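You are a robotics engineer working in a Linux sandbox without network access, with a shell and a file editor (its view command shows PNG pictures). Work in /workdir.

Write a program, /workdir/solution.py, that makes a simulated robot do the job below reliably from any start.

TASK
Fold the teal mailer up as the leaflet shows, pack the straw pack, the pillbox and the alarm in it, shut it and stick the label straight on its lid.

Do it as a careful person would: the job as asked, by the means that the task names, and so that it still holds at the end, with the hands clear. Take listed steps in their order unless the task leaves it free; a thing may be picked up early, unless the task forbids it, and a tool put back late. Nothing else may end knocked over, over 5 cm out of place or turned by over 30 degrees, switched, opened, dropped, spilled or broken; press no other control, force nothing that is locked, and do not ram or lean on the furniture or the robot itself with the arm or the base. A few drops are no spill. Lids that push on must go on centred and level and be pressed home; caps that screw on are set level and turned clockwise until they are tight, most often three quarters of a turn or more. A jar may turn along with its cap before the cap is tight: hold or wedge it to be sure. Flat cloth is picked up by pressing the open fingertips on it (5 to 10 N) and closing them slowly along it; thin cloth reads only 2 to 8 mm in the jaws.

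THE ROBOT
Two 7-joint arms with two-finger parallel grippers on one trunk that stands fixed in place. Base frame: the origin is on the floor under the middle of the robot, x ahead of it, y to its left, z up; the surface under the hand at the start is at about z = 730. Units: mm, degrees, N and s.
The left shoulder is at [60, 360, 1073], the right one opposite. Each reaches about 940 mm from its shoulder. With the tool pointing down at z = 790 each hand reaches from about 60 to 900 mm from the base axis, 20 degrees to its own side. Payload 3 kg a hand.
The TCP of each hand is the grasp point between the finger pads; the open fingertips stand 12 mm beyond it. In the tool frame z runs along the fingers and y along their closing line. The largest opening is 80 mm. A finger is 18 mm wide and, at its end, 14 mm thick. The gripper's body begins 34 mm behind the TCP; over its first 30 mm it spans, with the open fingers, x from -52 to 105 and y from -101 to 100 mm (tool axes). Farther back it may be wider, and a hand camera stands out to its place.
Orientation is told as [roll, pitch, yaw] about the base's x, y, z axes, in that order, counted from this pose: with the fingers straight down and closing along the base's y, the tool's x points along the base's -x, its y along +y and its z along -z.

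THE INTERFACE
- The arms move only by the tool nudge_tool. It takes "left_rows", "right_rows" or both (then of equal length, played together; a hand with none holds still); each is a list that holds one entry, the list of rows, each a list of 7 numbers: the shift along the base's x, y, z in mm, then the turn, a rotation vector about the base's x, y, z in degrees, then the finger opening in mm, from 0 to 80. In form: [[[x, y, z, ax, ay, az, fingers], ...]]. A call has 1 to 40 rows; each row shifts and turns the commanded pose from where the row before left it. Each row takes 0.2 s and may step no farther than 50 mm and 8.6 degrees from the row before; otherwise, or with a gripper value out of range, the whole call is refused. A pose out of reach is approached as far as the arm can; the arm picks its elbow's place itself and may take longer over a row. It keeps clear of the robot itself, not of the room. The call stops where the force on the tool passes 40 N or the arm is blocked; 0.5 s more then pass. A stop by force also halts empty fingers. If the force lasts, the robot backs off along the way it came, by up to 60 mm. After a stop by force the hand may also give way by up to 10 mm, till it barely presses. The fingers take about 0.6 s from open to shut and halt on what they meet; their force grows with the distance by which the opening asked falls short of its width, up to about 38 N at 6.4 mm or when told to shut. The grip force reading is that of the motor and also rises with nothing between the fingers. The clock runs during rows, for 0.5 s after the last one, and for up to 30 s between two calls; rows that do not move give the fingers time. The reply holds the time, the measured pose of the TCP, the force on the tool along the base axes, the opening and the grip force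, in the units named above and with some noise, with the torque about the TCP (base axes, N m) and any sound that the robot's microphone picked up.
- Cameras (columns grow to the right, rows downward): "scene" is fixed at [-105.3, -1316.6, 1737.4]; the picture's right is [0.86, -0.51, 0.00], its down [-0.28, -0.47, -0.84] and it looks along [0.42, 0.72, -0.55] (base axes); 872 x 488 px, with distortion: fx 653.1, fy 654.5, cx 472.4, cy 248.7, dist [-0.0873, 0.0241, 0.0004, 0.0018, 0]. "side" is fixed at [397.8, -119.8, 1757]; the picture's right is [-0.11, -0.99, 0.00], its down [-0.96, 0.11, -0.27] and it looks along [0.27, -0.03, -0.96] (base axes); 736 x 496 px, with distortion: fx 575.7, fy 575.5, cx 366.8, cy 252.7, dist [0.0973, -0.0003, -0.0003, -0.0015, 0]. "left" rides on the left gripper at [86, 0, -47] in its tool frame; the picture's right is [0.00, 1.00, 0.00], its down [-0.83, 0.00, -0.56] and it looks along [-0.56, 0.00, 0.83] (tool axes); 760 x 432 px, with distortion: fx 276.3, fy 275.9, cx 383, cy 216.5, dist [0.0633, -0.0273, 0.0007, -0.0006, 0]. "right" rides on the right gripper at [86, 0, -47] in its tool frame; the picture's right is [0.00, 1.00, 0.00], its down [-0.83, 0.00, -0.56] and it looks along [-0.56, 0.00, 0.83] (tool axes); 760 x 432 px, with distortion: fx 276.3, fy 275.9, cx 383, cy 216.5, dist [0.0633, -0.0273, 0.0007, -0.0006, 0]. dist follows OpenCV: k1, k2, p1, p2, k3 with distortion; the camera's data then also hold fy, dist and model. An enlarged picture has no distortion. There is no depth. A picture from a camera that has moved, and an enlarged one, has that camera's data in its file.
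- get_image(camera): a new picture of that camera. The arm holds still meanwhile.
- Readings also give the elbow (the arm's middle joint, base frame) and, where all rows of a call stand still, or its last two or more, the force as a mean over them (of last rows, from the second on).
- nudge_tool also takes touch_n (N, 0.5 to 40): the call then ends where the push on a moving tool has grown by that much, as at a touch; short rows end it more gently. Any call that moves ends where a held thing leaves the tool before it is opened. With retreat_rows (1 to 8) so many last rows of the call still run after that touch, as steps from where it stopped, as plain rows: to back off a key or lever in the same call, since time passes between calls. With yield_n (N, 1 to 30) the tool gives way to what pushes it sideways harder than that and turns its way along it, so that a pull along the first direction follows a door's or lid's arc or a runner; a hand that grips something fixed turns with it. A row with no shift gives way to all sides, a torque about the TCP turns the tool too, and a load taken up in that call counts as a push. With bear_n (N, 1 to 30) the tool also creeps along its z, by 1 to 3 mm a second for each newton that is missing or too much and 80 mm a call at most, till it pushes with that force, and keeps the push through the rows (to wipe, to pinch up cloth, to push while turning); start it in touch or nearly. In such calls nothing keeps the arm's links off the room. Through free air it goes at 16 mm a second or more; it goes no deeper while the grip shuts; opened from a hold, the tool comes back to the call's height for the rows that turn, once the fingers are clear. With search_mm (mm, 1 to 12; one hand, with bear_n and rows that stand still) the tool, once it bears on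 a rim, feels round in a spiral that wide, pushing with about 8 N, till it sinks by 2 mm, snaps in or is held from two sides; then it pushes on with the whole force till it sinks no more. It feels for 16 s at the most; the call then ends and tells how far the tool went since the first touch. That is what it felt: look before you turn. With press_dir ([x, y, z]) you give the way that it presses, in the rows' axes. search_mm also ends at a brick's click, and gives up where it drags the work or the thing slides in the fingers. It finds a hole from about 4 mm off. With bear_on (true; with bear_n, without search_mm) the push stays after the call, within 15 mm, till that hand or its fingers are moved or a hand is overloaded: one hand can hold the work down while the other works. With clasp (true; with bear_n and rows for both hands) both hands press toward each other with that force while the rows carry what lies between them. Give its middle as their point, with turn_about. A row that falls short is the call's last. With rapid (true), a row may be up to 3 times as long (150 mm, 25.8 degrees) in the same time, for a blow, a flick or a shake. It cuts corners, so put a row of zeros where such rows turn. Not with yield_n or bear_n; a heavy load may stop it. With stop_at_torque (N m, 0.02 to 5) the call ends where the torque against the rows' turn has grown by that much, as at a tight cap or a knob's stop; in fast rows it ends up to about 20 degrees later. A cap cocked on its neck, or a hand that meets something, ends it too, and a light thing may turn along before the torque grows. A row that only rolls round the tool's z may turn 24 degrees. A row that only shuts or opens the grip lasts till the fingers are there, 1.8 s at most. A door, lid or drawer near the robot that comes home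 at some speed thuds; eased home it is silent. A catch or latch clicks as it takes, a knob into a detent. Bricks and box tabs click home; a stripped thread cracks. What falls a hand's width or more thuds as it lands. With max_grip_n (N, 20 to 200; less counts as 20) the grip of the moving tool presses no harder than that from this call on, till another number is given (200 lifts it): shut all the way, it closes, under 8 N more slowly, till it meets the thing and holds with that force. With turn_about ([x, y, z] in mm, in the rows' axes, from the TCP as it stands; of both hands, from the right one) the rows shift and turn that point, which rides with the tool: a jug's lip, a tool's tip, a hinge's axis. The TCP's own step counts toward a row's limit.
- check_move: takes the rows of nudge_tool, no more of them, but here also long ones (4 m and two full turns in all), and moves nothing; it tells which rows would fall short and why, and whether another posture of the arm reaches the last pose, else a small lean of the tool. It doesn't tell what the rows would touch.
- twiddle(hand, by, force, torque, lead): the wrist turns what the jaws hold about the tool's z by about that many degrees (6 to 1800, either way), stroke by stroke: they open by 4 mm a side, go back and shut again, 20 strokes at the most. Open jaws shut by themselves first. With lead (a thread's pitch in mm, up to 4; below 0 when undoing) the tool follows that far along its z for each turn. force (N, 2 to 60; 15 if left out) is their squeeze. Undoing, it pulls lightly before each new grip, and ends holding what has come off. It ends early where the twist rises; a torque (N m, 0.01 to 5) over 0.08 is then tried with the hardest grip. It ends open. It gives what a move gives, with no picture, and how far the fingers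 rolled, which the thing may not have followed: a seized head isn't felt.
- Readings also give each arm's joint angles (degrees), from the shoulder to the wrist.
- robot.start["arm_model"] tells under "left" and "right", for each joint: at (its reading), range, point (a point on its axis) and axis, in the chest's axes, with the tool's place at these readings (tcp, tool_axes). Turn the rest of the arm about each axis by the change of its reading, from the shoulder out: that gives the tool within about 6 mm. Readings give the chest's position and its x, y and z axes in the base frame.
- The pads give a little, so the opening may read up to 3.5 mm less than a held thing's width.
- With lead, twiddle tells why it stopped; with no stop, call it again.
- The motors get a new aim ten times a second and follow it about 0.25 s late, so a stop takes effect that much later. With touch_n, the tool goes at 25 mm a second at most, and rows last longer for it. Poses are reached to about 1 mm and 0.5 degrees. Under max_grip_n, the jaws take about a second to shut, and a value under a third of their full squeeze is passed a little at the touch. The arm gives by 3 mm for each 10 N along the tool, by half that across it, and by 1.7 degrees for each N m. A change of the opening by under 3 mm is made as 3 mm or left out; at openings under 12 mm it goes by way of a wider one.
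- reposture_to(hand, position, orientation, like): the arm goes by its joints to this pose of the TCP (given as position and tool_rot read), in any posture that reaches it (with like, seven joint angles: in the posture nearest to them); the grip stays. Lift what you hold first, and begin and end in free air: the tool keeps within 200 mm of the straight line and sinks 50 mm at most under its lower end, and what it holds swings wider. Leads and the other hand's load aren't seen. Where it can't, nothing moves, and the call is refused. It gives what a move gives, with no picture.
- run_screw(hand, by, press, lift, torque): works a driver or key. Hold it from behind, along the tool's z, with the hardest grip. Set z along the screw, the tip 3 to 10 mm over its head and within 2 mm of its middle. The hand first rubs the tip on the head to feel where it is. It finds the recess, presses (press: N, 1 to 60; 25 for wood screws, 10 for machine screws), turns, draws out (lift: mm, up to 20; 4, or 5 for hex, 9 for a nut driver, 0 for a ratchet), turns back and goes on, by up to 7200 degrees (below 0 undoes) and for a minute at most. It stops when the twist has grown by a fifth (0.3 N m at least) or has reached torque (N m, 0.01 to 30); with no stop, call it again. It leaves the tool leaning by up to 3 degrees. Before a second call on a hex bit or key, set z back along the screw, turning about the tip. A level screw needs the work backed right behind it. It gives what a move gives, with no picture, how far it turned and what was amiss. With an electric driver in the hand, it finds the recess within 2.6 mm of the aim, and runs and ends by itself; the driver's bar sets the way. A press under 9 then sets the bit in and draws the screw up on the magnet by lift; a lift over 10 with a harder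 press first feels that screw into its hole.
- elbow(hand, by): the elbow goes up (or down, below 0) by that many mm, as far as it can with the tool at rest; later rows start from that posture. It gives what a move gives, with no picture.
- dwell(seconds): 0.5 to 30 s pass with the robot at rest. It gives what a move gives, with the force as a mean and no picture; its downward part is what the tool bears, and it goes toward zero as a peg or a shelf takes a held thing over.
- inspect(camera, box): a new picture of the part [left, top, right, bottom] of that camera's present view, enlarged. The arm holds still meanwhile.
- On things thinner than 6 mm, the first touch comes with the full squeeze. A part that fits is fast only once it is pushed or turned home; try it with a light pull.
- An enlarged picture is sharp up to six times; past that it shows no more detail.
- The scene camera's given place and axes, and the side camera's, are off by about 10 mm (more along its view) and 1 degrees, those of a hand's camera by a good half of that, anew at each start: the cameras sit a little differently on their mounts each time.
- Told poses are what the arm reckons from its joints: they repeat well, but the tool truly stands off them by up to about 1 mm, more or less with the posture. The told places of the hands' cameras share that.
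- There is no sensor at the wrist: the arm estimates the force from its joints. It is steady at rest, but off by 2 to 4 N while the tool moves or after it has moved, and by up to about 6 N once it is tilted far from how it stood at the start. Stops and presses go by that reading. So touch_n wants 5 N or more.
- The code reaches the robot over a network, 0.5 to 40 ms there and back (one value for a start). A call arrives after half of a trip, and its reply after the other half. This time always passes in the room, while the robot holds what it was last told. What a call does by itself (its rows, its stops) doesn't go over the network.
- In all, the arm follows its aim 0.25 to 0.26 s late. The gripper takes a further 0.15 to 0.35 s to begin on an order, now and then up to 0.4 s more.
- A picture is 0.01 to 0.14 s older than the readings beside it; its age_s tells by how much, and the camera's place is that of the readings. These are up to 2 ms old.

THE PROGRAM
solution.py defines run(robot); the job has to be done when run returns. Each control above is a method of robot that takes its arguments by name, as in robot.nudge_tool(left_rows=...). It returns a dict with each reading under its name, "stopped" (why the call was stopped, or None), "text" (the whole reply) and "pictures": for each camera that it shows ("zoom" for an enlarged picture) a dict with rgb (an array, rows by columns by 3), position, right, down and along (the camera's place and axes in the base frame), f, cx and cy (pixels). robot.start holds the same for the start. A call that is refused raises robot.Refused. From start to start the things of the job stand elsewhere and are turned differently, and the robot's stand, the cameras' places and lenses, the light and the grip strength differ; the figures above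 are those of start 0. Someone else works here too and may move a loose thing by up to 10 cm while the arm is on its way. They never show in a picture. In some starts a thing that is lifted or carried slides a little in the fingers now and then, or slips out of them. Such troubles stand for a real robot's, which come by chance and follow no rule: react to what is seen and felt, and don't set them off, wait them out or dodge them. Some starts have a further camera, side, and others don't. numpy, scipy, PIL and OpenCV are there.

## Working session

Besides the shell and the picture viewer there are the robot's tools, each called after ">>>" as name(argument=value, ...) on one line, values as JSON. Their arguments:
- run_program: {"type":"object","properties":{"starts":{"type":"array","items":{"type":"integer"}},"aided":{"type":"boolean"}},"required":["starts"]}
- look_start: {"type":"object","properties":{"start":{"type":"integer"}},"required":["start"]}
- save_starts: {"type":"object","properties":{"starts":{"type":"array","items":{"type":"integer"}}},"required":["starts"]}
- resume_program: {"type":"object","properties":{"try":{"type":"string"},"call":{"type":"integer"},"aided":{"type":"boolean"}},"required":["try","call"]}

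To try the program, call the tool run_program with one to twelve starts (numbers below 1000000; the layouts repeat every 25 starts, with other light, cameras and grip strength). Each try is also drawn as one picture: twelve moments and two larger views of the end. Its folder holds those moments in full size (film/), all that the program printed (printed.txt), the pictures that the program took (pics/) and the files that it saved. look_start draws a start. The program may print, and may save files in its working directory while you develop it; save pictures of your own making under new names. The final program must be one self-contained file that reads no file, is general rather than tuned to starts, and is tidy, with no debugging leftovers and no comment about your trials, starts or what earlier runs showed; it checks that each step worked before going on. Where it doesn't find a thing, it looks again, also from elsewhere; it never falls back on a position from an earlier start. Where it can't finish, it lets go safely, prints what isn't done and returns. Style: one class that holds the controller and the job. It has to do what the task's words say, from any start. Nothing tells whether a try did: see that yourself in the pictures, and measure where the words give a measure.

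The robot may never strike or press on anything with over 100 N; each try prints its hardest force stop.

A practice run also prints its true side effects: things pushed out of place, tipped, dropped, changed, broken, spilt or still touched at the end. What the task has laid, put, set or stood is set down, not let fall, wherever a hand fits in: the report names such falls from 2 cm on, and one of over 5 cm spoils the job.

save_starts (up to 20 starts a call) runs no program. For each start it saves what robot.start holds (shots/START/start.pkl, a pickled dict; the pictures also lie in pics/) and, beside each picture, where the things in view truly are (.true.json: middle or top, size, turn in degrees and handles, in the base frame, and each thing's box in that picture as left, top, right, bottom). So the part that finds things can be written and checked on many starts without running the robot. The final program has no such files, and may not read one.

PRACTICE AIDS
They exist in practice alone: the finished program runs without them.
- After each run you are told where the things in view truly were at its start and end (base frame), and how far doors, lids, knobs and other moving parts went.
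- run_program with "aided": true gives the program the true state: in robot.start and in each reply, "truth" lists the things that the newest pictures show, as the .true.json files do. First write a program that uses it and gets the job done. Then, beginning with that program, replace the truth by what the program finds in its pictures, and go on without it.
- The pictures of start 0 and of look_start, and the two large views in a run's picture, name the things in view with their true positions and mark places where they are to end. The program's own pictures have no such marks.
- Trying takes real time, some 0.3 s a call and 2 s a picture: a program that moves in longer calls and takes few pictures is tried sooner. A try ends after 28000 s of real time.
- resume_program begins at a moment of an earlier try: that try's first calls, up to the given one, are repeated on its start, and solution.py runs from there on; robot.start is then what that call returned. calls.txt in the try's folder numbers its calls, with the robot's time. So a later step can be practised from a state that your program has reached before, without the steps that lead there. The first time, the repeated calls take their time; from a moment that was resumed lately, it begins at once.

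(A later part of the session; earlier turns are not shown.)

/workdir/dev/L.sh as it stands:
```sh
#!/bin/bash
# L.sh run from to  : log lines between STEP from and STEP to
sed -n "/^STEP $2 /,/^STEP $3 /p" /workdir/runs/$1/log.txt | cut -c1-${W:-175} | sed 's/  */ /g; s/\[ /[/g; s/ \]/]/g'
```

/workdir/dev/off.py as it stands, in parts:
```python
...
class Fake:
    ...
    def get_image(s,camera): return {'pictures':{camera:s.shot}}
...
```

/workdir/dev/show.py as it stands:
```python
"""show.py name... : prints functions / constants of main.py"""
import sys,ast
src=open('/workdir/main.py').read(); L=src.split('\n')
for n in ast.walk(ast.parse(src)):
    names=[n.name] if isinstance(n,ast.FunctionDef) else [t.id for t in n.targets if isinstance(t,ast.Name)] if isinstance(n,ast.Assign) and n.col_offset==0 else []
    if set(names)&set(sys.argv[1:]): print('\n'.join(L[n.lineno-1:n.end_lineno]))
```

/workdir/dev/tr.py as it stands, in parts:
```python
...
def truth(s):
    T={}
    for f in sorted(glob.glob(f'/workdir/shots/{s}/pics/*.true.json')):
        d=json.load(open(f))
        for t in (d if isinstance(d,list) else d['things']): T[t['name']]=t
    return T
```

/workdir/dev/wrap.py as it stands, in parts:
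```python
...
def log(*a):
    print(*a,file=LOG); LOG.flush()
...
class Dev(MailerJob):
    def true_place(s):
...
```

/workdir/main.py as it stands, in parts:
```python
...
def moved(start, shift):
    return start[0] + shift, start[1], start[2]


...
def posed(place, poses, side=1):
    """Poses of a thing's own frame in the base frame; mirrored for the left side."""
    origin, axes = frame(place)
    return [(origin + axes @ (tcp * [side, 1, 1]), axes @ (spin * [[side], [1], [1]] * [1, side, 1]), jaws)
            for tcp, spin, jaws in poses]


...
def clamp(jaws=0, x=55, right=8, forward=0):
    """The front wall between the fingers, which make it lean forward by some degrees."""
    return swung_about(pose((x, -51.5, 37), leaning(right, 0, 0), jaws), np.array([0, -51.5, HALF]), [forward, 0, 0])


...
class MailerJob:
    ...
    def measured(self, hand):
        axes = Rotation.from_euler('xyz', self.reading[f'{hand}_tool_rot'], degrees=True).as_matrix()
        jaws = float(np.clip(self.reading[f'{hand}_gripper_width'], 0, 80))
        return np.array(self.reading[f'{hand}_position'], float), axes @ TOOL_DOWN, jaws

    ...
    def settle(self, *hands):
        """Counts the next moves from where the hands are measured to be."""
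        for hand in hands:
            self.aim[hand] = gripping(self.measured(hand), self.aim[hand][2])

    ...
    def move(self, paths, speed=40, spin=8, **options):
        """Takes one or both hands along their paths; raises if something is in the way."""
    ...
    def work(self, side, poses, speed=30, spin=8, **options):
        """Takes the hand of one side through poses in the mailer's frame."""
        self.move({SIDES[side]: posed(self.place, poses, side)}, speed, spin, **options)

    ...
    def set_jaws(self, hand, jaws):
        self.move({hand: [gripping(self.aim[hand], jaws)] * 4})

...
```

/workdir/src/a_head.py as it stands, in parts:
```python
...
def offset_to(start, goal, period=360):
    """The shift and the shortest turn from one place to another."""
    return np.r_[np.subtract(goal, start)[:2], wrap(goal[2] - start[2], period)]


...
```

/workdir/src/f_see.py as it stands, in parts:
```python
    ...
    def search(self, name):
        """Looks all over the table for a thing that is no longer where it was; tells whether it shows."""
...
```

>>> resume_program(try="079_start14", call=312, aided=true)

```text
start 14: the program ran to its end; ended at 731 s after 17 calls; force stops 0; side effects: none; picture: runs/081_start14/film.png
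truly, at the start (base frame, mm): teal mailer middle [599.0, -141.0, 731.0], turned -115.0 degrees; straw pack middle [626.0, 282.0, 738.0], turned -100.0 degrees; teal mailer inside top [602.0, -143.0, 733.0], turned -115.0 degrees; pillbox middle [787.0, 292.0, 738.0], turned -89.0 degrees; alarm middle [536.0, 232.0, 737.0], turned -85.0 degrees; label middle [841.0, -440.0, 805.0], turned -112.0 degrees; teal mailer right outer wall middle [545.0, -254.0, 731.0], turned to -0.0 degrees (shut 90.0, open 0.0); teal mailer right wall top middle [530.0, -285.0, 731.0], turned to -0.0 degrees (shut 90.0, open 0.0); teal mailer right back ear middle [624.0, -278.0, 731.0], turned to 0.0 degrees (shut 90.0, open 0.0); teal mailer right inner wall middle [516.0, -316.0, 731.0], turned to -0.0 degrees (shut 90.0, open 0.0); teal mailer right front ear middle [477.0, -208.0, 731.0], turned to -0.0 degrees (shut 90.0, open 0.0); teal mailer back wall middle [674.0, -177.0, 731.0], turned to -0.0 degrees (shut 90.0, open 0.0); teal mailer front wall middle [524.0, -106.0, 731.0], turned to 0.0 degrees (shut 90.0, open 0.0); teal mailer right lid wing middle [702.0, -306.0, 731.0], turned to 0.0 degrees (shut 90.0, open 0.0); teal mailer lid middle [747.0, -211.0, 731.0], turned to -0.0 degrees (shut 90.0, open 0.0); teal mailer left outer wall middle [652.0, -28.0, 731.0], turned to -0.0 degrees (shut 90.0, open 0.0)
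truly, at the end (base frame, mm): teal mailer middle [614.0, -58.0, 731.0], turned -89.0 degrees; straw pack middle [657.0, 333.0, 738.0], turned -90.0 degrees; teal mailer inside top [618.0, -58.0, 733.0], turned -89.0 degrees; pillbox middle [787.0, 292.0, 738.0], turned -89.0 degrees; alarm middle [536.0, 232.0, 737.0], turned -85.0 degrees; label middle [841.0, -440.0, 805.0], turned -112.0 degrees; teal mailer front wall middle [562.0, -60.0, 763.0], turned to 90.3 degrees (shut 90.0, open 0.0); teal mailer right inner wall middle [616.0, -145.0, 764.0], turned to 89.3 degrees (shut 90.0, open 0.0); teal mailer right wall top middle [616.0, -148.0, 795.0], turned to 90.0 degrees (shut 90.0, open 0.0); teal mailer right outer wall middle [616.0, -152.0, 763.0], turned to 89.6 degrees (shut 90.0, open 0.0); teal mailer right back ear middle [645.0, -148.0, 762.0], turned to 89.4 degrees (shut 90.0, open 0.0); teal mailer back wall middle [665.0, -57.0, 763.0], turned to 89.7 degrees (shut 90.0, open 0.0); teal mailer lid middle [667.0, -57.0, 844.0], turned to -0.9 degrees (shut 90.0, open 0.0); teal mailer left inner wall middle [612.0, 28.0, 764.0], turned to 87.9 degrees (shut 90.0, open 0.0); teal mailer right lid wing middle [670.0, -162.0, 844.0], turned to -1.1 degrees (shut 90.0, open 0.0); teal mailer left wall top middle [612.0, 32.0, 794.0], turned to 91.4 degrees (shut 90.0, open 0.0)
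truly, parts that move: teal mailer right outer wall turns from 90 (shut) to 0 (open) degrees: -0 at the start, -0 to 89.6 on the way, 89.6 at the end; teal mailer right wall top turns from 90 (shut) to 0 (open) degrees: -0 at the start, -0 to 90.5 on the way, 90 at the end; teal mailer right back ear turns from 90 (shut) to 0 (open) degrees: 0 at the start, 0 to 89.4 on the way, 89.4 at the end; teal mailer right inner wall turns from 90 (shut) to 0 (open) degrees: -0 at the start, -0 to 89.3 on the way, 89.3 at the end; teal mailer right front ear turns from 90 (shut) to 0 (open) degrees: -0 at the start, -0 to -0 on the way, -0 at the end; teal mailer back wall turns from 90 (shut) to 0 (open) degrees: -0 at the start, -0 to 89.7 on the way, 89.7 at the end; teal mailer front wall turns from 90 (shut) to 0 (open) degrees: 0 at the start, 0 to 90.5 on the way, 90.3 at the end; teal mailer right lid wing turns from 90 (shut) to 0 (open) degrees: 0 at the start, -1.1 to 0 on the way, -1.1 at the end
(partial run: steps 10..10 only)
pinched w 2.7 gf 24.2 F [-0.2, -1.7, 0.0] wall [-39.2   0.1  16.3] 90.4 box [616.0, -60.0, 734.0] -89.0 2
open w 35.7 gf 0.1 F [0.0, -1.8, -0.9] wall [-39.2 -15.9  16.1] 90.4 box [630.0, -60.0, 732.0] -90.0 1
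shut w 2.7 gf 24.0 F [-0.2, -1.7, -0.7] wall [-39.4   0.1  16.2] 90.4 box [616.0, -60.0, 734.0] -90.0 3
open w 35.7 gf 0.0 F [-0.2, -1.9, -0.9] wall [-39.3 -15.9  16. ] 90.5 box [629.0, -60.0, 732.0] -90.0 0
shut w 2.7 gf 24.1 F [-0.2, -1.5, -0.8] wall [-39.4   0.1  16.1] 90.4 box [616.0, -60.0, 734.0] -90.0 3
open w 35.7 gf 0.1 F [-0.3, -1.8, -1.0] wall [-39.3 -15.   16.9] 90.4 box [629.0, -60.0, 731.0] -90.0 0
shut w 2.7 gf 24.1 F [-0.2, -1.9, -0.9] wall [-40.4  -0.1  16.2] 90.3 box [616.0, -59.0, 734.0] -89.0 3
open w 35.7 gf 0.0 F [-0.1, -1.9, -1.3] wall [-40.4   0.9  16.1] 90.3 box [614.0, -58.0, 731.0] -89.0 0
wide w 79.9 gf 0.2 F [0.0, -1.9, -1.3] wall [-40.4   0.9  16.1] 90.3 box [614.0, -58.0, 731.0] -89.0 0
```

```bash
cd /workdir/dev; cat > x_stuck.py <<'E'
from wrap import *
def wall(j):
    tcp,axes,w=j.measured('right'); return ((np.array(j.robot.truth['teal mailer front wall']['centre'])-tcp)@axes)[1]
class X(Dev):
    def status(s,*a): pass
    def run(j):
        grip=clamp(0,40,0,3); j.aim['right']=posed(j.place,[grip],1)[0]; j.settle('left'); home=j.place.copy()
        j.robot.get_image(camera='left'); rng=np.random.default_rng(1)
        def free():
            for k in range(30):
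                j.set_jaws('right',36)
                if abs(wall(j))<8: return k
                j.set_jaws('right',0)
            return 99
        log('first',free())
        res={}
        for n in range(120):
            mode=('direct','two')[n%2]; fw=rng.choice([-3,0,3,6]); dy=rng.uniform(-2,2); j.place=j.true_place()
            j.work(1,[moved(clamp(44,40+rng.uniform(-3,3),0,fw),(0,dy,rng.uniform(-1,1)))],10)
            if mode=='two': j.set_jaws('right',6)
            j.set_jaws('right',0)
            if np.abs(offset_to(home,j.place)).max()>8: j.move({'right':[posed(home,[clamp(0,40,0,fw)],1)[0]]},5)
            k=free(); log(n,mode,fw,'%.1f'%dy,k,'%.1f'%wall(j)); res.setdefault((mode,int(fw)),[]).append(k)
        for k in sorted(res): print(k,res[k])
E
```

```text
(no output)
```

>>> resume_program(try="079_start14", call=312, aided=true)

```text
start 14: the program ran to its end; ended at 1542 s after 512 calls; force stops 0; side effects: kit box lid is still touched; picture: runs/082_start14/film.png
truly, at the start (base frame, mm): teal mailer middle [599.0, -141.0, 731.0], turned -115.0 degrees; straw pack middle [626.0, 282.0, 738.0], turned -100.0 degrees; teal mailer inside top [602.0, -143.0, 733.0], turned -115.0 degrees; pillbox middle [787.0, 292.0, 738.0], turned -89.0 degrees; alarm middle [536.0, 232.0, 737.0], turned -85.0 degrees; label middle [841.0, -440.0, 805.0], turned -112.0 degrees; teal mailer right outer wall middle [545.0, -254.0, 731.0], turned to -0.0 degrees (shut 90.0, open 0.0); teal mailer right wall top middle [530.0, -285.0, 731.0], turned to -0.0 degrees (shut 90.0, open 0.0); teal mailer right back ear middle [624.0, -278.0, 731.0], turned to 0.0 degrees (shut 90.0, open 0.0); teal mailer right inner wall middle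 [516.0, -316.0, 731.0], turned to -0.0 degrees (shut 90.0, open 0.0); teal mailer right front ear middle [477.0, -208.0, 731.0], turned to -0.0 degrees (shut 90.0, open 0.0); teal mailer back wall middle [674.0, -177.0, 731.0], turned to -0.0 degrees (shut 90.0, open 0.0); teal mailer front wall middle [524.0, -106.0, 731.0], turned to 0.0 degrees (shut 90.0, open 0.0); teal mailer right lid wing middle [702.0, -306.0, 731.0], turned to 0.0 degrees (shut 90.0, open 0.0); teal mailer lid middle [747.0, -211.0, 731.0], turned to -0.0 degrees (shut 90.0, open 0.0); teal mailer left outer wall middle [652.0, -28.0, 731.0], turned to -0.0 degrees (shut 90.0, open 0.0)
truly, at the end (base frame, mm): teal mailer middle [620.0, -64.0, 731.0], turned -89.0 degrees; straw pack middle [657.0, 333.0, 738.0], turned -90.0 degrees; teal mailer inside top [624.0, -64.0, 733.0], turned -89.0 degrees; pillbox middle [787.0, 292.0, 738.0], turned -89.0 degrees; alarm middle [536.0, 232.0, 737.0], turned -85.0 degrees; label middle [841.0, -440.0, 805.0], turned -112.0 degrees; teal mailer front wall middle [569.0, -65.0, 763.0], turned to 91.1 degrees (shut 90.0, open 0.0); teal mailer right inner wall middle [621.0, -151.0, 765.0], turned to 102.2 degrees (shut 90.0, open 0.0); teal mailer right wall top middle [621.0, -154.0, 795.0], turned to 77.0 degrees (shut 90.0, open 0.0); teal mailer right outer wall middle [621.0, -158.0, 763.0], turned to 89.7 degrees (shut 90.0, open 0.0); teal mailer right back ear middle [650.0, -154.0, 762.0], turned to 89.5 degrees (shut 90.0, open 0.0); teal mailer back wall middle [671.0, -63.0, 763.0], turned to 89.6 degrees (shut 90.0, open 0.0); teal mailer lid middle [674.0, -63.0, 844.0], turned to -2.2 degrees (shut 90.0, open 0.0); teal mailer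 left inner wall middle [618.0, 22.0, 765.0], turned to 96.4 degrees (shut 90.0, open 0.0); teal mailer left wall top middle [618.0, 26.0, 795.0], turned to 82.9 degrees (shut 90.0, open 0.0); teal mailer right lid wing middle [676.0, -168.0, 844.0], turned to -0.7 degrees (shut 90.0, open 0.0)
truly, parts that move: teal mailer right outer wall turns from 90 (shut) to 0 (open) degrees: -0 at the start, -0 to 89.7 on the way, 89.7 at the end; teal mailer right wall top turns from 90 (shut) to 0 (open) degrees: -0 at the start, -0 to 90.5 on the way, 77 at the end; teal mailer right back ear turns from 90 (shut) to 0 (open) degrees: 0 at the start, 0 to 89.5 on the way, 89.5 at the end; teal mailer right inner wall turns from 90 (shut) to 0 (open) degrees: -0 at the start, -0 to 102.2 on the way, 102.2 at the end; teal mailer right front ear turns from 90 (shut) to 0 (open) degrees: -0 at the start, -0 to -0 on the way, -0 at the end; teal mailer back wall turns from 90 (shut) to 0 (open) degrees: -0 at the start, -0 to 90 on the way, 89.6 at the end; teal mailer front wall turns from 90 (shut) to 0 (open) degrees: 0 at the start, 0 to 91.2 on the way, 91.1 at the end; teal mailer right lid wing turns from 90 (shut) to 0 (open) degrees: 0 at the start, -1.1 to 0 on the way, -0.7 at the end
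(partial run: steps 10..10 only)
('direct', -3) [0, 0, 0, 0, 0, 0, 0, 0, 0, 0]
('direct', 0) [0, 0, 0, 0, 0, 0, 0, 0, 1, 0, 0, 1, 0, 0, 0, 0, 0]
('direct', 3) [2, 0, 1, 0, 0, 0, 0, 0, 0, 0, 0, 0, 0, 3, 0, 0]
('direct', 6) [2, 0, 0, 0, 0, 2, 0, 0, 0, 0, 0, 0, 0, 0, 0, 0, 3]
('two', -3) [0, 0, 0, 0, 0, 0, 0, 0, 0, 0, 0, 0, 0, 0, 0]
('two', 0) [0, 0, 0, 0, 0, 0, 0, 0, 0, 0, 0, 0, 0, 1, 0, 0, 0]
('two', 3) [0, 1, 0, 2, 0, 2, 0, 0, 0, 0, 0, 0, 0]
('two', 6) [0, 0, 0, 0, 4, 1, 0, 2, 0, 6, 0, 0, 0, 1, 0]
```

```bash
cd /workdir/dev; cat > /tmp/w.py <<'E'
import re,glob,numpy as np
for p in sorted(glob.glob('/workdir/runs/07[789]_start*/log.txt')):
    last=None; out=[]; step=0; gf=0
    for l in open(p):
        if l.startswith('STEP'): step=int(l.split()[1])
        m=re.search(r'pinch .* g3/(\d+)',l)
        if m: gf=m.group(1)
        m=re.match(r'\s+look c\d+ t\d+ \[([^\]]*)\]',l)
        if m:
            pl=np.array(m.group(1).split(),float)
            if last is not None and 3<=step<=12:
                d=pl-last; y=np.radians(pl[2]); out.append('%d:%s'%(step,'%.0f'%(-np.sin(y)*d[0]+np.cos(y)*d[1]) if abs(d[:2]).max()<45 else '*'))
            last=pl
    print(p.split('/')[-2],gf,' '.join(out))
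E
python /tmp/w.py; python show.py EAR_CLAMP BACK_CLAMP tilting
cat > x_stuck.py <<'E'
from wrap import *
def wall(j):
    tcp,axes,w=j.measured('right'); return ((np.array(j.robot.truth['teal mailer front wall']['centre'])-tcp)@axes)[1]
class X(Dev):
    def status(s,*a): pass
    def run(j):
        grip=clamp(0,40,0,3); j.aim['right']=posed(j.place,[grip],1)[0]; j.settle('left'); home=j.place.copy()
        j.robot.get_image(camera='left'); rng=np.random.default_rng(1)
        def free():
            side=''
            for k in range(30):
                j.set_jaws('right',36)
                if abs(wall(j))<8: return side or '.'
                side+='io'[int(wall(j)>0)]
                j.set_jaws('right',0)
            return side
        free(); res={}
        modes={'base':(40,0,5),'x55':(55,0,5),'x65':(65,0,5),'z+8':(40,8,5),'z+14':(40,14,5),'z-6':(40,-6,5),'-3':(40,0,-3),'ask1':(40,0,5)}
        for n in range(36*len(modes)):
            mode=list(modes)[n%len(modes)]; x,z,fw=modes[mode]; dy=rng.uniform(-2,2); j.place=j.true_place(); x+=rng.uniform(-3,3); z+=rng.uniform(-1,1)
            j.work(1,[moved(clamp(44,x,0,fw),(0,dy,z))],10)
            j.set_jaws('right',1 if mode=='ask1' else 0); g=j.reading['right_grasp_force'],j.reading['right_gripper_width']
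            if np.abs(offset_to(home,j.place)).max()>8: j.move({'right':[posed(home,[moved(clamp(j.aim['right'][2],x,0,fw),(0,0,z))],1)[0]]},5)
            k=free(); log(n,mode,'%.1f %.1f %.1f'%(x,dy,z),g,k,'%.1f'%wall(j)); res.setdefault(mode,[]).append(k)
        for k in res: print(k,' '.join(res[k]))
E
```

```text
077_start1 22 3:-1 4:* 4:-2 5:-0 5:1 6:0 7:0 7:-1 8:5 9:5 10:* 10:-0 11:1 12:0
077_start12 33 3:-0 4:* 4:-2 5:1 5:0 6:0 7:-0 7:0 8:3 9:1 10:* 10:-0 11:0 12:1
077_start16 27 3:-0 4:* 4:-2 5:0 5:-0 6:1 7:1 7:0 8:4 9:2 10:* 10:1 11:0 12:2
077_start23 0 
077_start6 41 3:0 4:* 4:-2 5:0 5:0 6:-1 7:0 7:-1 8:0 9:5 10:-0 11:1 12:1
077_start7 31 3:-1 4:* 4:-0 5:0 5:-0 6:0 7:0 7:0 8:2 9:4 10:* 10:1 11:-0 12:-0
078_start0 37 3:-0 4:* 4:-1 5:1 5:1 6:-0 7:-0 7:-0 8:7 9:2 10:* 10:-0 11:1 12:-0
078_start10 0 
078_start2 0 
078_start23 28 3:2 4:* 4:0 5:0 5:2 6:-2 7:0 7:1 8:5 9:4 10:* 10:-0 11:-0 12:1
078_start3 25 3:-1 4:* 4:-1 5:-0 5:-1 6:-0 7:0 7:-1 8:3 9:3 10:-1 11:0 12:-0
078_start4 23 3:-0 4:* 4:-2 5:0 5:-1 6:-0 7:-0 7:-1 8:4 9:3 10:-0 11:-0 12:-1
078_start5 30 3:-1 4:* 4:-16 4:-0 4:1 4:0 5:0 5:-2 6:-1 7:0 7:-1 8:16 8:3 9:0 10:* 10:-1 11:-0 12:-2
078_start9 41 3:-1 4:* 4:-1 5:-0 5:-0 6:0 7:-0 7:0 8:2 9:5 10:* 10:-0 11:-0 12:-0
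079_start10 27 3:0 4:28 4:-1 5:0 5:-1 6:1 7:0 7:-1 8:3 9:4 10:* 10:-0 11:-0 12:1
079_start11 30 3:1 4:26 4:-1 5:0 5:1 6:1 7:0 7:-0 8:6 9:4 10:* 10:-1 11:0 12:1
079_start13 0 3:1 4:* 4:-1 5:0 5:0 6:-1 7:0 7:-0 8:4 9:4 10:* 10:0 11:2 12:6
079_start14 24 3:1 4:* 4:-1 5:-0 5:-0 6:-0 7:1 7:-0 8:6 9:9 10:* 10:0
079_start15 21 3:0 4:* 4:-1 5:0 5:0 6:1 7:-0 7:-0 8:5 9:3 10:* 10:0 11:1 12:-3
079_start17 44 3:-1 4:* 4:-0 5:-0 5:0 6:-0 7:1 7:-0 8:4 9:3 10:* 10:1 11:2 12:4
079_start18 36 3:-1 4:* 4:-2 5:0 5:-0 6:-0 7:0 7:-1 8:1 9:3 10:* 10:0 11:-0 12:-1
079_start2 39 3:0 4:* 4:-1 5:0 5:-0 6:-0 7:0 7:-0 8:3 9:4 10:* 10:-1 11:1 12:1
def tilting(start, angles, pivot):
    """The same for the hand of the other side, through some angles."""
    return [tilted(start, -angle, -pivot) for angle in angles]
BACK_CLAMP = clamp(0, -20, -10, 7)
EAR_CLAMP = clamp(0, 66, 12, 6)
```

>>> resume_program(try="079_start14", call=312, aided=true)

```text
start 14: the program ran to its end; ended at 2332 s after 1022 calls; force stops 0; side effects: none; picture: runs/083_start14/film.png
truly, at the start (base frame, mm): teal mailer middle [599.0, -141.0, 731.0], turned -115.0 degrees; straw pack middle [626.0, 282.0, 738.0], turned -100.0 degrees; teal mailer inside top [602.0, -143.0, 733.0], turned -115.0 degrees; pillbox middle [787.0, 292.0, 738.0], turned -89.0 degrees; alarm middle [536.0, 232.0, 737.0], turned -85.0 degrees; label middle [841.0, -440.0, 805.0], turned -112.0 degrees; teal mailer right outer wall middle [545.0, -254.0, 731.0], turned to -0.0 degrees (shut 90.0, open 0.0); teal mailer right wall top middle [530.0, -285.0, 731.0], turned to -0.0 degrees (shut 90.0, open 0.0); teal mailer right back ear middle [624.0, -278.0, 731.0], turned to 0.0 degrees (shut 90.0, open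 0.0); teal mailer right inner wall middle [516.0, -316.0, 731.0], turned to -0.0 degrees (shut 90.0, open 0.0); teal mailer right front ear middle [477.0, -208.0, 731.0], turned to -0.0 degrees (shut 90.0, open 0.0); teal mailer back wall middle [674.0, -177.0, 731.0], turned to -0.0 degrees (shut 90.0, open 0.0); teal mailer front wall middle [524.0, -106.0, 731.0], turned to 0.0 degrees (shut 90.0, open 0.0); teal mailer right lid wing middle [702.0, -306.0, 731.0], turned to 0.0 degrees (shut 90.0, open 0.0); teal mailer lid middle [747.0, -211.0, 731.0], turned to -0.0 degrees (shut 90.0, open 0.0); teal mailer left outer wall middle [652.0, -28.0, 731.0], turned to -0.0 degrees (shut 90.0, open 0.0)
truly, at the end (base frame, mm): teal mailer middle [604.0, -61.0, 731.0], turned -89.0 degrees; straw pack middle [657.0, 333.0, 738.0], turned -90.0 degrees; teal mailer inside top [608.0, -61.0, 733.0], turned -89.0 degrees; pillbox middle [787.0, 292.0, 738.0], turned -89.0 degrees; alarm middle [536.0, 232.0, 737.0], turned -85.0 degrees; label middle [841.0, -440.0, 805.0], turned -112.0 degrees; teal mailer front wall middle [553.0, -62.0, 763.0], turned to 90.4 degrees (shut 90.0, open 0.0); teal mailer right inner wall middle [605.0, -148.0, 765.0], turned to 103.0 degrees (shut 90.0, open 0.0); teal mailer right wall top middle [605.0, -152.0, 795.0], turned to 76.2 degrees (shut 90.0, open 0.0); teal mailer right outer wall middle [605.0, -155.0, 763.0], turned to 89.7 degrees (shut 90.0, open 0.0); teal mailer right back ear middle [634.0, -151.0, 762.0], turned to 89.5 degrees (shut 90.0, open 0.0); teal mailer back wall middle [656.0, -61.0, 763.0], turned to 89.7 degrees (shut 90.0, open 0.0); teal mailer lid middle [657.0, -61.0, 844.0], turned to -1.3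 degrees (shut 90.0, open 0.0); teal mailer left inner wall middle [603.0, 25.0, 765.0], turned to 96.6 degrees (shut 90.0, open 0.0); teal mailer left wall top middle [603.0, 29.0, 795.0], turned to 82.7 degrees (shut 90.0, open 0.0); teal mailer right lid wing middle [659.0, -166.0, 844.0], turned to -0.4 degrees (shut 90.0, open 0.0)
truly, parts that move: teal mailer right outer wall turns from 90 (shut) to 0 (open) degrees: -0 at the start, -0 to 89.7 on the way, 89.7 at the end; teal mailer right wall top turns from 90 (shut) to 0 (open) degrees: -0 at the start, -0 to 90.5 on the way, 76.2 at the end; teal mailer right back ear turns from 90 (shut) to 0 (open) degrees: 0 at the start, 0 to 89.5 on the way, 89.5 at the end; teal mailer right inner wall turns from 90 (shut) to 0 (open) degrees: -0 at the start, -0 to 103.1 on the way, 103 at the end; teal mailer right front ear turns from 90 (shut) to 0 (open) degrees: -0 at the start, -0 to -0 on the way, -0 at the end; teal mailer back wall turns from 90 (shut) to 0 (open) degrees: -0 at the start, -0 to 90.1 on the way, 89.7 at the end; teal mailer front wall turns from 90 (shut) to 0 (open) degrees: 0 at the start, 0 to 91.2 on the way, 90.4 at the end; teal mailer right lid wing turns from 90 (shut) to 0 (open) degrees: 0 at the start, -1.1 to 0 on the way, -0.4 at the end
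(partial run: steps 10..10 only)
base i . . . . . i . . . . . . . . . . . . iiii . i . . . . . . . . . iii . . i .
x55 i . . . . . . . i . ii . . . . . . . . . . . . . . . . . . . . . . . . .
x65 . . . . . . . i iiii iii . . . . iiii . . . . . . . . i . . . . . i . . . . . .
z+8 . . . . . . . . . . . . . . . . . . . . . . . . . . . . . . . . . . . .
z+14 . . . . . . . . . . . . . . . . . . . . . . . . . . . . . . . . . . . .
z-6 . . . . . . . . . . . . . . . . . . . . . . . . . . . . . . . . . . . .
-3 . . . . . . . . . . . . . . . . . . . . . . . . . . . . . . . . . . . .
ask1 . . . i . . . . . . . . . . i . . . . . . . . . . . ii . . . . . . . . .
```

```bash
cd /workdir/dev; python - <<'E'
s=open('x_stuck.py').read()
i=s.index("        modes={"); j=s.index("        for n in range(36")
s=s[:i]+"        modes={(z,fw):(55,z,fw) for fw in (6,-6) for z in (-12,-9,-6,-4,-2,0,2,4,6,8,11)}\n"+s[j:]
s=s.replace("36*len(modes)","20*len(modes)")
open('x_stuck.py','w').write(s)
E
python show.py back_wall_path righting_path roll_path wing_path front_ear_path HAND_BOXES finger_corners
```

```text
def finger_corners(jaws, sign):
    return np.array([(side * x, sign * (jaws / 2 + y), z) for side in (1, -1) for x, y, z in (
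        (9, 0, TIP), (9, 14, TIP), (10.5, 26, -24), (10.5, 26, -40), (10.5, 11, -40), (9, 0, -8))])
HAND_BOXES = np.array([((-10, -19, -34), (10, 19, TIP)), ((-22, -101, -112), (22, 101, -34)),
                       ((-52, -14, -90), (0, 14, -45)), ((28, -17, -104), (112, 17, -45)),
                       ((-44, -44, -290), (44, 44, -105))], float)
def back_wall_path(raising):
    """Pinches a wing of the lid while the mailer is tilted; bends the back wall well over under the
    hand that holds the front wall, and then the lid upright again."""
    def through(*slopes):
        return [wing_pinch(*pair) for pair in finely(slopes, 3)]

    rise = [tilted(wing_pinch(wall, lid), tilt, BACK_PIVOT) for tilt, wall, lid in raising]
    entry, rest = gripping(rise[0], 80), wing_pinch(85, 73, 40)
    return dict(approach=([lifted(withdrawn(entry, 65), 110), withdrawn(entry, 65)], 25, 8),
                enter=([entry], 10, 8),
                rise=(rise, 7, 4),
                bend=(through((70, 52), (100, 51), (125, 47), (151, 47)), 4, 4),
                right=(through((140, 46), (105, 49), (75, 56), (68, 74), (68, 92)), 6, 4),
                ease=(through((68, 92), (76, 78), (85, 73)), 6, 4),
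                leave=([withdrawn(rest, 55), lifted(withdrawn(rest, 55), 100)], 20, 8))
def righting_path(wall=68, lid=65):
    """Sets the back wall upright again after it has given way."""
    entry, rest = wing_pinch(wall, lid, 70), wing_pinch(87, 81, 40)
    return dict(approach=([lifted(withdrawn(entry, 65), 60), withdrawn(entry, 65), entry], 15, 8),
                bend=([wing_pinch(91, 85)], 4, 4),
                ease=([gripping(rest, 0)], 4, 4),
                leave=([withdrawn(rest, 55), lifted(withdrawn(rest, 55), 100)], 20, 8))
def front_ear_path():
    def push(angle, up=0):
        right, forward, length, z = (np.interp(angle, (0, 45, 90, 130, 155), values) for values in (
            (8, 20, 21, 15, 12), (14, 12, 6, 6, 6), (41, 41, 37, 33, 35), (26, 28, 29, 28, 27)))
        return ear_push(-1, angle, length, z + up, leaning(right, forward), 0, (1, -1), 18)

    return dict(approach=([push(-36, 70), push(-36)], 20, 8),
                bend=([push(angle) for angle in EAR_BENDS], 6, 5),
                leave=([push(angle) for angle in (140, 115, 90, 70)] + [push(70, 70)], 10, 8))
def roll_path(raised=0):
    """Raises a side unless it is raised already, rolls its inner wall over the ears, and pinches
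    the double wall together. The pinch leans inward, which lifts the inner wall's tab along."""
    def tip(out, z, lean=22, depth=0):
        return pose((93.3 + out, -15, z), tool(0, lean, 0), 0, (-9, 0, TIP - depth))

    def heel(x, z, lean, jaws):
        return pose((x, -22, z), leaning(lean, 11), jaws, (0, jaws / 2 + 14, TIP))

    def pad(x, z, jaws, lean=0, forward=0, finger=1):
        return pose((x, -22, z), leaning(lean, forward), jaws, (0, finger * jaws / 2, TIP))

    def outer_pad(x, z, jaws=80, lean=22, forward=11):
        return pad(x, z, jaws, lean, forward, -1)

    pinch = [pad(68, 24, 32, -6), pad(76, 22, 23, -13)] + [pad(83, 22, 8, -13)] * 4 + [pad(85.3, 25, 8)] * 4
    ending = dict(pinch=(pinch, 4, 4), leave=([pad(72, 100, 36, 0, 10), pose((190, -40, 130), tool(-60), 36)], 15, 8))
    if raised:
        x, z = np.array([118, -8]) + 63 * np.array(cos_sin(raised))
        return dict(approach=([outer_pad(x + 15, 130), outer_pad(x, min(z, 45))], 20, 8),
                    over=([outer_pad(118, 45), outer_pad(96, 45)] + [outer_pad(96, 45, 58)] * 4
                          + [outer_pad(96, 37, 52, 11, 6), outer_pad(96, 29, 44, 0, 0)], 4, 4), **ending)
    lift = [tip(*(SIDE_LENGTH + 1) * np.array(cos_sin(angle)), 24, 20) for angle in (14, 20, 30, 42, 55)]
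    over = ((118, 107, 22, 40), (93, 110, 22, 80), (72, 107, 22, 80), (56, 95, 22, 80),
            (45, 80, 22, 80), (40, 73, 21, 80))
    return dict(approach=([tip(SIDE_LENGTH + 16, 120), tip(SIDE_LENGTH + 16, 30)], 25, 8),
                wedge=([tip(SIDE_LENGTH + 16, 14), lift[0]], 6, 8),
                lift=(lift + [pose((162, -18, 88), leaning(24, 7, -45), 0), heel(143, 97, 22, 0)], 6, 6),
                over=([heel(*point) for point in over], 4, 8),
                down=([pad(50, 52, 56, 14, 8), pad(54, 38, 48, 6, 3), pad(60, 29, 44)], 4, 8), **ending)
def wing_path():
    """One pad hooks a wing of the lid, which leans back, and bends it well over the lid."""
    def hook(out, z, lean, jaws, tilt=0, up=42, back=28):
        lid, axes = turn([32 + tilt, 0, 0]), leaning(lean, -back)
        tcp, _, _ = pose((82 + out, up, z), axes, jaws, (0, -jaws / 2, TIP))
        return lid_point(0, 0, 0) + lid @ tcp, lid @ axes, jaws

    def swung(angle, tilt=0):
        lean = np.interp(angle, [0, 60], [32, 43])
        cos, sin = cos_sin(angle)
        inward = np.array(cos_sin(90 - lean) if angle < 90 - lean else (cos, sin))
        out, z = (54 * np.array([cos, sin]) - 12 * inward
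                  + np.interp(angle, [120, 160], [HALF, 7]) * np.array([sin, -cos]))
        return hook(out, z, lean, np.interp(angle, [30, 90], [80, 40]), tilt,
                    np.interp(angle, [60, 130], [42, 37]), np.interp(angle, [100, 160], [28, 14]))

    bend = ((0, 0), (20, 3), (40, 3), (60, 3), (80, 2), (100, 0), (120, -3), (135, -6), (148, -9), (158, -11))
    return dict(approach=([hook(66, 70, 32, 80), hook(58, -22, 32, 80), hook(47, -22, 32, 80)], 20, 8),
                bend=([swung(*angles) for angles in bend], 6, 5),
                leave=([swung(135, -5), swung(110, -2), swung(85), hook(16, 44, 43, 40), hook(60, 90, 35, 40)], 12, 8))
```

>>> resume_program(try="079_start14", call=312, aided=true)

```text
start 14: the program ran to its end; ended at 3151 s after 1525 calls; force stops 0; side effects: kit box lid is still touched; picture: runs/084_start14/film.png
truly, at the start (base frame, mm): teal mailer middle [599.0, -141.0, 731.0], turned -115.0 degrees; straw pack middle [626.0, 282.0, 738.0], turned -100.0 degrees; teal mailer inside top [602.0, -143.0, 733.0], turned -115.0 degrees; pillbox middle [787.0, 292.0, 738.0], turned -89.0 degrees; alarm middle [536.0, 232.0, 737.0], turned -85.0 degrees; label middle [841.0, -440.0, 805.0], turned -112.0 degrees; teal mailer right outer wall middle [545.0, -254.0, 731.0], turned to -0.0 degrees (shut 90.0, open 0.0); teal mailer right wall top middle [530.0, -285.0, 731.0], turned to -0.0 degrees (shut 90.0, open 0.0); teal mailer right back ear middle [624.0, -278.0, 731.0], turned to 0.0 degrees (shut 90.0, open 0.0); teal mailer right inner wall middle [516.0, -316.0, 731.0], turned to -0.0 degrees (shut 90.0, open 0.0); teal mailer right front ear middle [477.0, -208.0, 731.0], turned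 to -0.0 degrees (shut 90.0, open 0.0); teal mailer back wall middle [674.0, -177.0, 731.0], turned to -0.0 degrees (shut 90.0, open 0.0); teal mailer front wall middle [524.0, -106.0, 731.0], turned to 0.0 degrees (shut 90.0, open 0.0); teal mailer right lid wing middle [702.0, -306.0, 731.0], turned to 0.0 degrees (shut 90.0, open 0.0); teal mailer lid middle [747.0, -211.0, 731.0], turned to -0.0 degrees (shut 90.0, open 0.0); teal mailer left outer wall middle [652.0, -28.0, 731.0], turned to -0.0 degrees (shut 90.0, open 0.0)
truly, at the end (base frame, mm): teal mailer middle [621.0, -65.0, 731.0], turned -89.0 degrees; straw pack middle [657.0, 333.0, 738.0], turned -90.0 degrees; teal mailer inside top [625.0, -65.0, 733.0], turned -89.0 degrees; pillbox middle [787.0, 292.0, 738.0], turned -89.0 degrees; alarm middle [536.0, 232.0, 737.0], turned -85.0 degrees; label middle [841.0, -440.0, 805.0], turned -112.0 degrees; teal mailer front wall middle [570.0, -66.0, 763.0], turned to 91.1 degrees (shut 90.0, open 0.0); teal mailer right wall top middle [622.0, -155.0, 795.0], turned to 76.5 degrees (shut 90.0, open 0.0); teal mailer right inner wall middle [622.0, -152.0, 765.0], turned to 102.6 degrees (shut 90.0, open 0.0); teal mailer right outer wall middle [622.0, -159.0, 763.0], turned to 89.7 degrees (shut 90.0, open 0.0); teal mailer right back ear middle [651.0, -155.0, 762.0], turned to 89.5 degrees (shut 90.0, open 0.0); teal mailer back wall middle [673.0, -65.0, 763.0], turned to 89.4 degrees (shut 90.0, open 0.0); teal mailer lid middle [679.0, -65.0, 844.0], turned to -5.6 degrees (shut 90.0, open 0.0); teal mailer right lid wing middle [680.0, -170.0, 844.0], turned to -0.2 degrees (shut 90.0, open 0.0); teal mailer left front ear middle [592.0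, 25.0, 761.0], turned to 89.5 degrees (shut 90.0, open 0.0); teal mailer left inner wall middle [620.0, 21.0, 765.0], turned to 96.0 degrees (shut 90.0, open 0.0)
truly, parts that move: teal mailer right outer wall turns from 90 (shut) to 0 (open) degrees: -0 at the start, -0 to 89.7 on the way, 89.7 at the end; teal mailer right wall top turns from 90 (shut) to 0 (open) degrees: -0 at the start, -0 to 90.5 on the way, 76.5 at the end; teal mailer right back ear turns from 90 (shut) to 0 (open) degrees: 0 at the start, 0 to 89.5 on the way, 89.5 at the end; teal mailer right inner wall turns from 90 (shut) to 0 (open) degrees: -0 at the start, -0 to 102.8 on the way, 102.6 at the end; teal mailer right front ear turns from 90 (shut) to 0 (open) degrees: -0 at the start, -0 to -0 on the way, -0 at the end; teal mailer back wall turns from 90 (shut) to 0 (open) degrees: -0 at the start, -0 to 90.2 on the way, 89.4 at the end; teal mailer front wall turns from 90 (shut) to 0 (open) degrees: 0 at the start, 0 to 91.2 on the way, 91.1 at the end; teal mailer right lid wing turns from 90 (shut) to 0 (open) degrees: 0 at the start, -1.1 to 0 on the way, -0.2 at the end
(partial run: steps 10..10 only)
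(-12, 6) . . . . . . . . . . . . . . . . . . . .
(-9, 6) . . . . . . . . . . . . . . . . . . . .
(-6, 6) . . . . . . . . . . . . . . . . . . . .
(-4, 6) . . . . . . . . . . . . . . . . . . . .
(-2, 6) . iii . . . . . . . . i . . . . ii . . . .
(0, 6) . . . . i . . . . . . . . . . i . . . .
(2, 6) . . . . . . . . . . . . . . . . . . . .
(4, 6) . . . . . i . . iiii . . . . iii . . i . . .
(6, 6) . . . . . . . . . . . . . . . . . . . .
(8, 6) . . . . . . . . . . . . . . . . . . . .
(11, 6) . . . . . . . . . . . . . . . . . . . .
(-12, -6) . . . . . . . . . . . . . . . . . . . .
(-9, -6) . . . . . . . . . . . . . . . . . . . .
(-6, -6) . . . . . . . . . . . . . . . . . . . .
(-4, -6) . . . . . . . . . . . . . . . . . . . .
(-2, -6) . . . . . . . . . . . . . . . . . . . .
(0, -6) . . . . . . . . . . . . . . . . . . . .
(2, -6) . . . . . . . . . . . . . . . . . . . .
(4, -6) . . . . . . . . . . . . . . . . . . . .
(6, -6) . . . . . . . . . . . . . . . . . . . .
(8, -6) . . . . . . . . . . . . . . . . . . . .
(11, -6) . . . . . . . . . . . . . . . . . . . .
```

```bash
cd /workdir; W=200 dev/L.sh 078_start5 4 5;  W=200 dev/L.sh 078_start5 8 9; W=200 dev/L.sh 079_start13 11 13; python dev/show.py wing_pinch; grep -n "clamp(" src/*.py
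```

```text
STEP 4 fold in the right back ear call 122 t 315.3
 pinch c126 r[40 -53 37] e[0 0 0] F[1 1 1] g3/30 [0.7 0.8 0.1] rfe -6 rbe -11 lfe -6 
 look c133 t335 [539.1 61.2 -89.4] err [1.2 1.9 -0.6] share 0.75 fw 85/85 bw 80/80 l -5/-6 rfe 0/-6 rbe 0/-11 lfe 0/-6 lbe 0/-11 cpu 1
 feel c140 l F[0 -4 4] [1. 1.4 -0.2] lfe -6 lbe -11 
 bear c141 l F[0 -8 18] [1. 1.4 -0.2] lfe -6 lbe -11 
 approach c143 l F[-4 -7 21] r[132 36 31] e[5 3 1] F[11 7 3] g73/4 [-0.8 -0.1 -1.1] rbe -42 lbe -11 lfe -6 rlw -7 
 bend c144 l F[-5 -3 19] r[36 33 35] e[0 -1 -1] F[-1 -1 0] g34/0 [-5. -13.1 -6.2] bw 73 lfe -6 lbe -11 rbe -21 fw 92 
 leave c146 l F[-3 -2 20] r[70 17 104] e[-1 -1 -1] F[1 0 1] g34/0 [-5. -13.1 -6.2] lfe -6 lbe -11 rbe -21 bw 73 
 look c152 t384 [524. 67.3 -95.6] err [1.1 2.2 -0.4] share 0.81 fw 85/85 bw 73/73 l -6/-6 rfe 0/-6 *rbe -21/-21 lfe 0/-6 lbe 0/-11 cpu 1
 ear right back ear 0.0 -20.8
 feel c160 r F[1 0 7] [1.1 2.2 0.] rfe -6 rbe -21 
 bear c161 r F[3 -4 20] [1.1 2.2 0.] rfe -6 rbe -21 
 approach c163 l[-104 92 114] e[0 0 -1] F[0 0 -1] g70/0 r F[3 -4 20] [1.1 2.2 -0.4] rfe -6 rbe -21 lbe -11 
 pinch c164 l[-104 92 113] e[0 0 -1] F[0 -1 -1] g3/30 r F[3 -3 20] [1.1 2.2 -0.4] rfe -6 rbe -21 lbe -11 
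 bend c165 l[-104 55 121] e[0 0 0] F[2 -2 -3] g3/30 r F[2 -2 19] [1.1 2.2 0.6] rfe -6 rbe -21 lbe -11 
 ease c167 l[-104 63 120] e[0 0 0] F[1 -3 -4] g3/30 r F[2 -3 20] [1.1 2.2 0.6] rfe -6 rbe -21 lbe -11 
 leave c170 r F[1 -1 20] [1.2 1.7 0.2] rfe -6 rbe -21 bw 85 
 look c175 t424 [523.7 66.5 -95.2] err [0.4 1.3 0.2] share 0.79 fw 85/85 *bw 85/85 *l -6/-6 rfe 0/-6 rbe 0/-21 lfe 0/-6 lbe 0/-11 cpu 1
 feel c183 l F[1 -2 1] [0.3 1.8 -0.2] lfe -6 lbe -11 
 bear c184 l F[0 -7 20] [0.3 1.8 -0.2] lfe -6 lbe -11 
 approach c186 l F[-3 -6 20] r[131 37 33] e[4 4 3] F[11 8 7] g73/4 [-1. -0.3 -1.3] rbe -42 lfe -6 lbe -11 
 bend c187 l F[-8 -1 20] r[36 34 36] e[0 1 0] F[0 -1 0] g34/0 [-7.1 3.7 0.3] lfe -6 lbe -11 rbe 12 
 leave c189 l F[-7 -1 19] r[70 18 104] e[-1 0 -1] F[1 0 0] g34/0 [-6.7 3.3 0.] lfe -6 lbe -11 rbe 12 rfe -6 
 look c195 t474 [525.8 73.5 -95.2] err [1.3 2.3 0.2] share 0.72 fw 85/84 bw 81/82 l -5/-6 rfe 0/-6 *rbe 89/12 lfe 0/-6 lbe 0/-11 cpu 1
 ear right back ear 0.0 12.0
 feel c205 l F[0 -3 5] [1.3 2.3 -0.3] lfe -6 lbe -11 
 bear c206 l F[0 -7 19] [1.3 2.3 -0.3] lfe -6 lbe -11 
 approach c208 l F[1 -6 19] r[128 32 31] e[1 0 1] F[1 1 1] g72/0 [1.3 2.3 -0.3] rbe 12 lfe -6 lbe -11 rfe -6 
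 bend c209 l F[0 -6 19] r[36 33 36] e[-1 -1 0] F[2 -2 1] g34/0 [1.3 2.3 -0.3] rbe 148 bw 70 lfe -6 lbe -11 
 leave c211 l F[1 -4 21] r[71 18 105] e[0 0 0] F[0 0 1] g34/0 [1.2 2. -0.5] lfe -6 lbe -11 rbe 88 rfe -6 bw 69 
 look c217 t532 [526. 73.1 -95.3] err [0.9 2.1 0.3] share 0.60 fw 84/84 bw 69/69 l -3/-5 rfe 0/-6 *rbe 91/88 lfe 0/-6 lbe 0/-11 cpu 1
 ear right back ear 88 87.7
STEP 5 fold in the right front ear call 217 t 531.8
STEP 8 roll the right side over call 330 t 783.7
 pinch c337 r[42 -52 38] e[2 1 1] F[0 2 1] g3/31 [0.6 1.6 0.] 
 look c344 t807 [539.4 59.9 -89.] err [0.9 1.6 0.] share 0.92 fw 85/85 bw 79/79 l -3/-4 cpu 1
 pinch c351 l F[-1 -1 0] [0. 1. 0.3] 
 approach c353 l F[0 -2 -1] r[248 -15 26] e[-1 0 0] F[1 2 1] g0/23 [-0.1 1.1 -0.] 
 wedge c355 l F[-1 0 0] r[221 -15 10] e[0 0 0] F[1 2 1] g0/23 [-0.3 1.6 0.1] low 5 
 lift c357 l F[0 -2 6] r[156 -23 93] e[0 -2 1] F[2 1 1] g0/24 [0.5 2.1 0.5] riw 7 fw 91 rwt 8 row 59 
 over c358 l F[-1 -2 6] r[91 -22 55] e[0 -2 1] F[2 0 3] g80/0 [-0.1 1.8 0.2] rwt 59 row 90 riw 36 fw 91 
 feel c359 l F[-1 -2 6] r[91 -22 55] e[1 -2 1] F[1 -1 3] g80/0 [-0.1 1.8 0.2] rwt 60 row 90 riw 35 fw 91 rbe 92 
 down c363 r[83 -23 30] e[1 -1 0] F[1 1 2] g44/1 [8.9 1.9 1.2] riw 62 row 88 rwt 77 
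 feel c364 r[91 -23 26] e[1 -1 1] F[1 2 2] g9/6 [0.9 3.2 0.3] riw 116 row 90 rwt 64 
 bear c365 r[90 -22 22] e[0 0 10] F[2 -3 27] g9/8 [-0.1 4.2 0.3] row 90 riw 108 rwt 72 
 feel c366 r[90 -22 22] e[0 0 12] F[4 -4 31] g10/8 [-0.1 4.2 0.3] row 90 riw 104 rwt 76 
 feel c367 r[90 -24 23] e[1 -2 -2] F[1 1 0] g9/7 [0.5 2.1 0.5] row 90 riw 115 rwt 65 
 SOUND call 368 heard: click
 bear c368 r[89 -23 21] e[0 0 10] F[6 -3 28] g10/8 [-1.1 4.1 0.] row 90 riw 94 rwt 86 
 bear c370 r[87 -22 20] e[0 0 10] F[5 -5 32] g21/0 [-2.1 4.3 0.3] riw 88 row 90 rwt 92 bw 88 
 leave c372 r[191 -41 128] e[1 -1 -2] F[2 2 -1] g37/0 [-1.8 4.2 0.5] rwt 91 row 90 riw 88 
 look c376 t883 [542.3 63.1 -88.2] err [1.1 1.6 -0.8] share 0.82 fw 89/88 bw 88/88 l -3/-3 *row 90/90 *rwt 90/91 *riw 90/88 cpu 1
STEP 9 roll the left side over call 376 t 883.4
STEP 11 fold the right wing call 347 t 790.4
 pinch c354 l F[-1 1 1] [0.5 -0. 0.] 
 approach c356 l F[-2 0 0] r[96 92 87] e[1 0 -1] F[1 -1 3] g80/0 [0.2 1. 0.6] 
 bend c357 l F[-2 1 2] r[32 76 111] e[1 1 0] F[3 -1 4] g40/1 [-1.2 1.9 1.2] rlw 158 l -69 
 leave c359 l F[-2 1 1] r[126 36 173] e[0 0 -1] F[0 0 2] g40/0 [0.1 0.9 0.6] rlw 94 
 feel c362 l F[-1 1 0] [0.5 0.8 0.3] 
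 look c368 t838 [480.3 1.3 -89.7] err [0.8 0.2 0.] share 0.94 fw 90/90 bw 90/90 *l -62/-61 tf 70/70 *rlw 96/94 cpu 1
STEP 12 fold the left wing call 368 t 838.4
 pinch c372 r F[0 0 2] [0.8 -0.1 -0.2] 
 approach c374 l[-95 93 88] e[0 1 0] F[-2 1 1] g80/0 r F[0 1 1] [0.6 0.4 -0.2] 
 bend c375 l[-32 77 111] e[-1 2 0] F[-4 3 2] g40/1 r F[2 0 1] [2.2 1.2 -1.3] llw 158 l -69 
 leave c377 l[-126 37 173] e[-1 1 -1] F[0 0 1] g40/0 r F[0 1 1] [0.5 0.1 -0.5] llw 94 
 feel c380 r F[-1 1 1] [0.2 0.1 -0.5] 
 look c386 t882 [486.8 0.9 -89.7] err [0.4 -0.3 0.] share 0.93 fw 91/90 bw 90/90 *l -60/-61 tf 70/69 rlw 96/94 *llw 97/94 cpu 1
STEP 13 pack the straw pack call 386 t 882.1
def wing_pinch(wall, lid, jaws=0):
    """Fingers that come from the side onto a wing, for given slopes of the back wall and the lid."""
    cos, sin = cos_sin(wall)
    ridge = np.array([0, 51.5 + 63 * cos, HALF + 63 * sin])
    return swung_about(pose(ridge + [104, 0, 57], tool(0, 50, 0), jaws), ridge, [lid - 90, 0, 0])
src/c_paths.py:63:def clamp(jaws=0, x=55, right=8, forward=0):
src/c_paths.py:84:BACK_CLAMP = clamp(0, -20, -10, 7)
src/c_paths.py:86:EAR_CLAMP = clamp(0, 66, 12, 6)
src/c_paths.py:343:    *[(side, holding('outer wall') + [clamp(), EAR_CLAMP]) for side in SIDES])
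src/h_job.py:160:        grip = clamp(0, 40, 0, 3)
src/h_job.py:288:            grasp, second = clamp(forward=-1), self.fold[f'{SIDES[-side]} outer wall'] > 45
src/h_job.py:290:            self.begin_clamping(side, path, clamp(forward=6), raising[-1], grasp)
src/h_job.py:297:            self.begin_clamping(side, path, clamp(0, 68, 16))
src/h_job.py:340:            self.begin_clamping(side, path, clamp(right=0))
```

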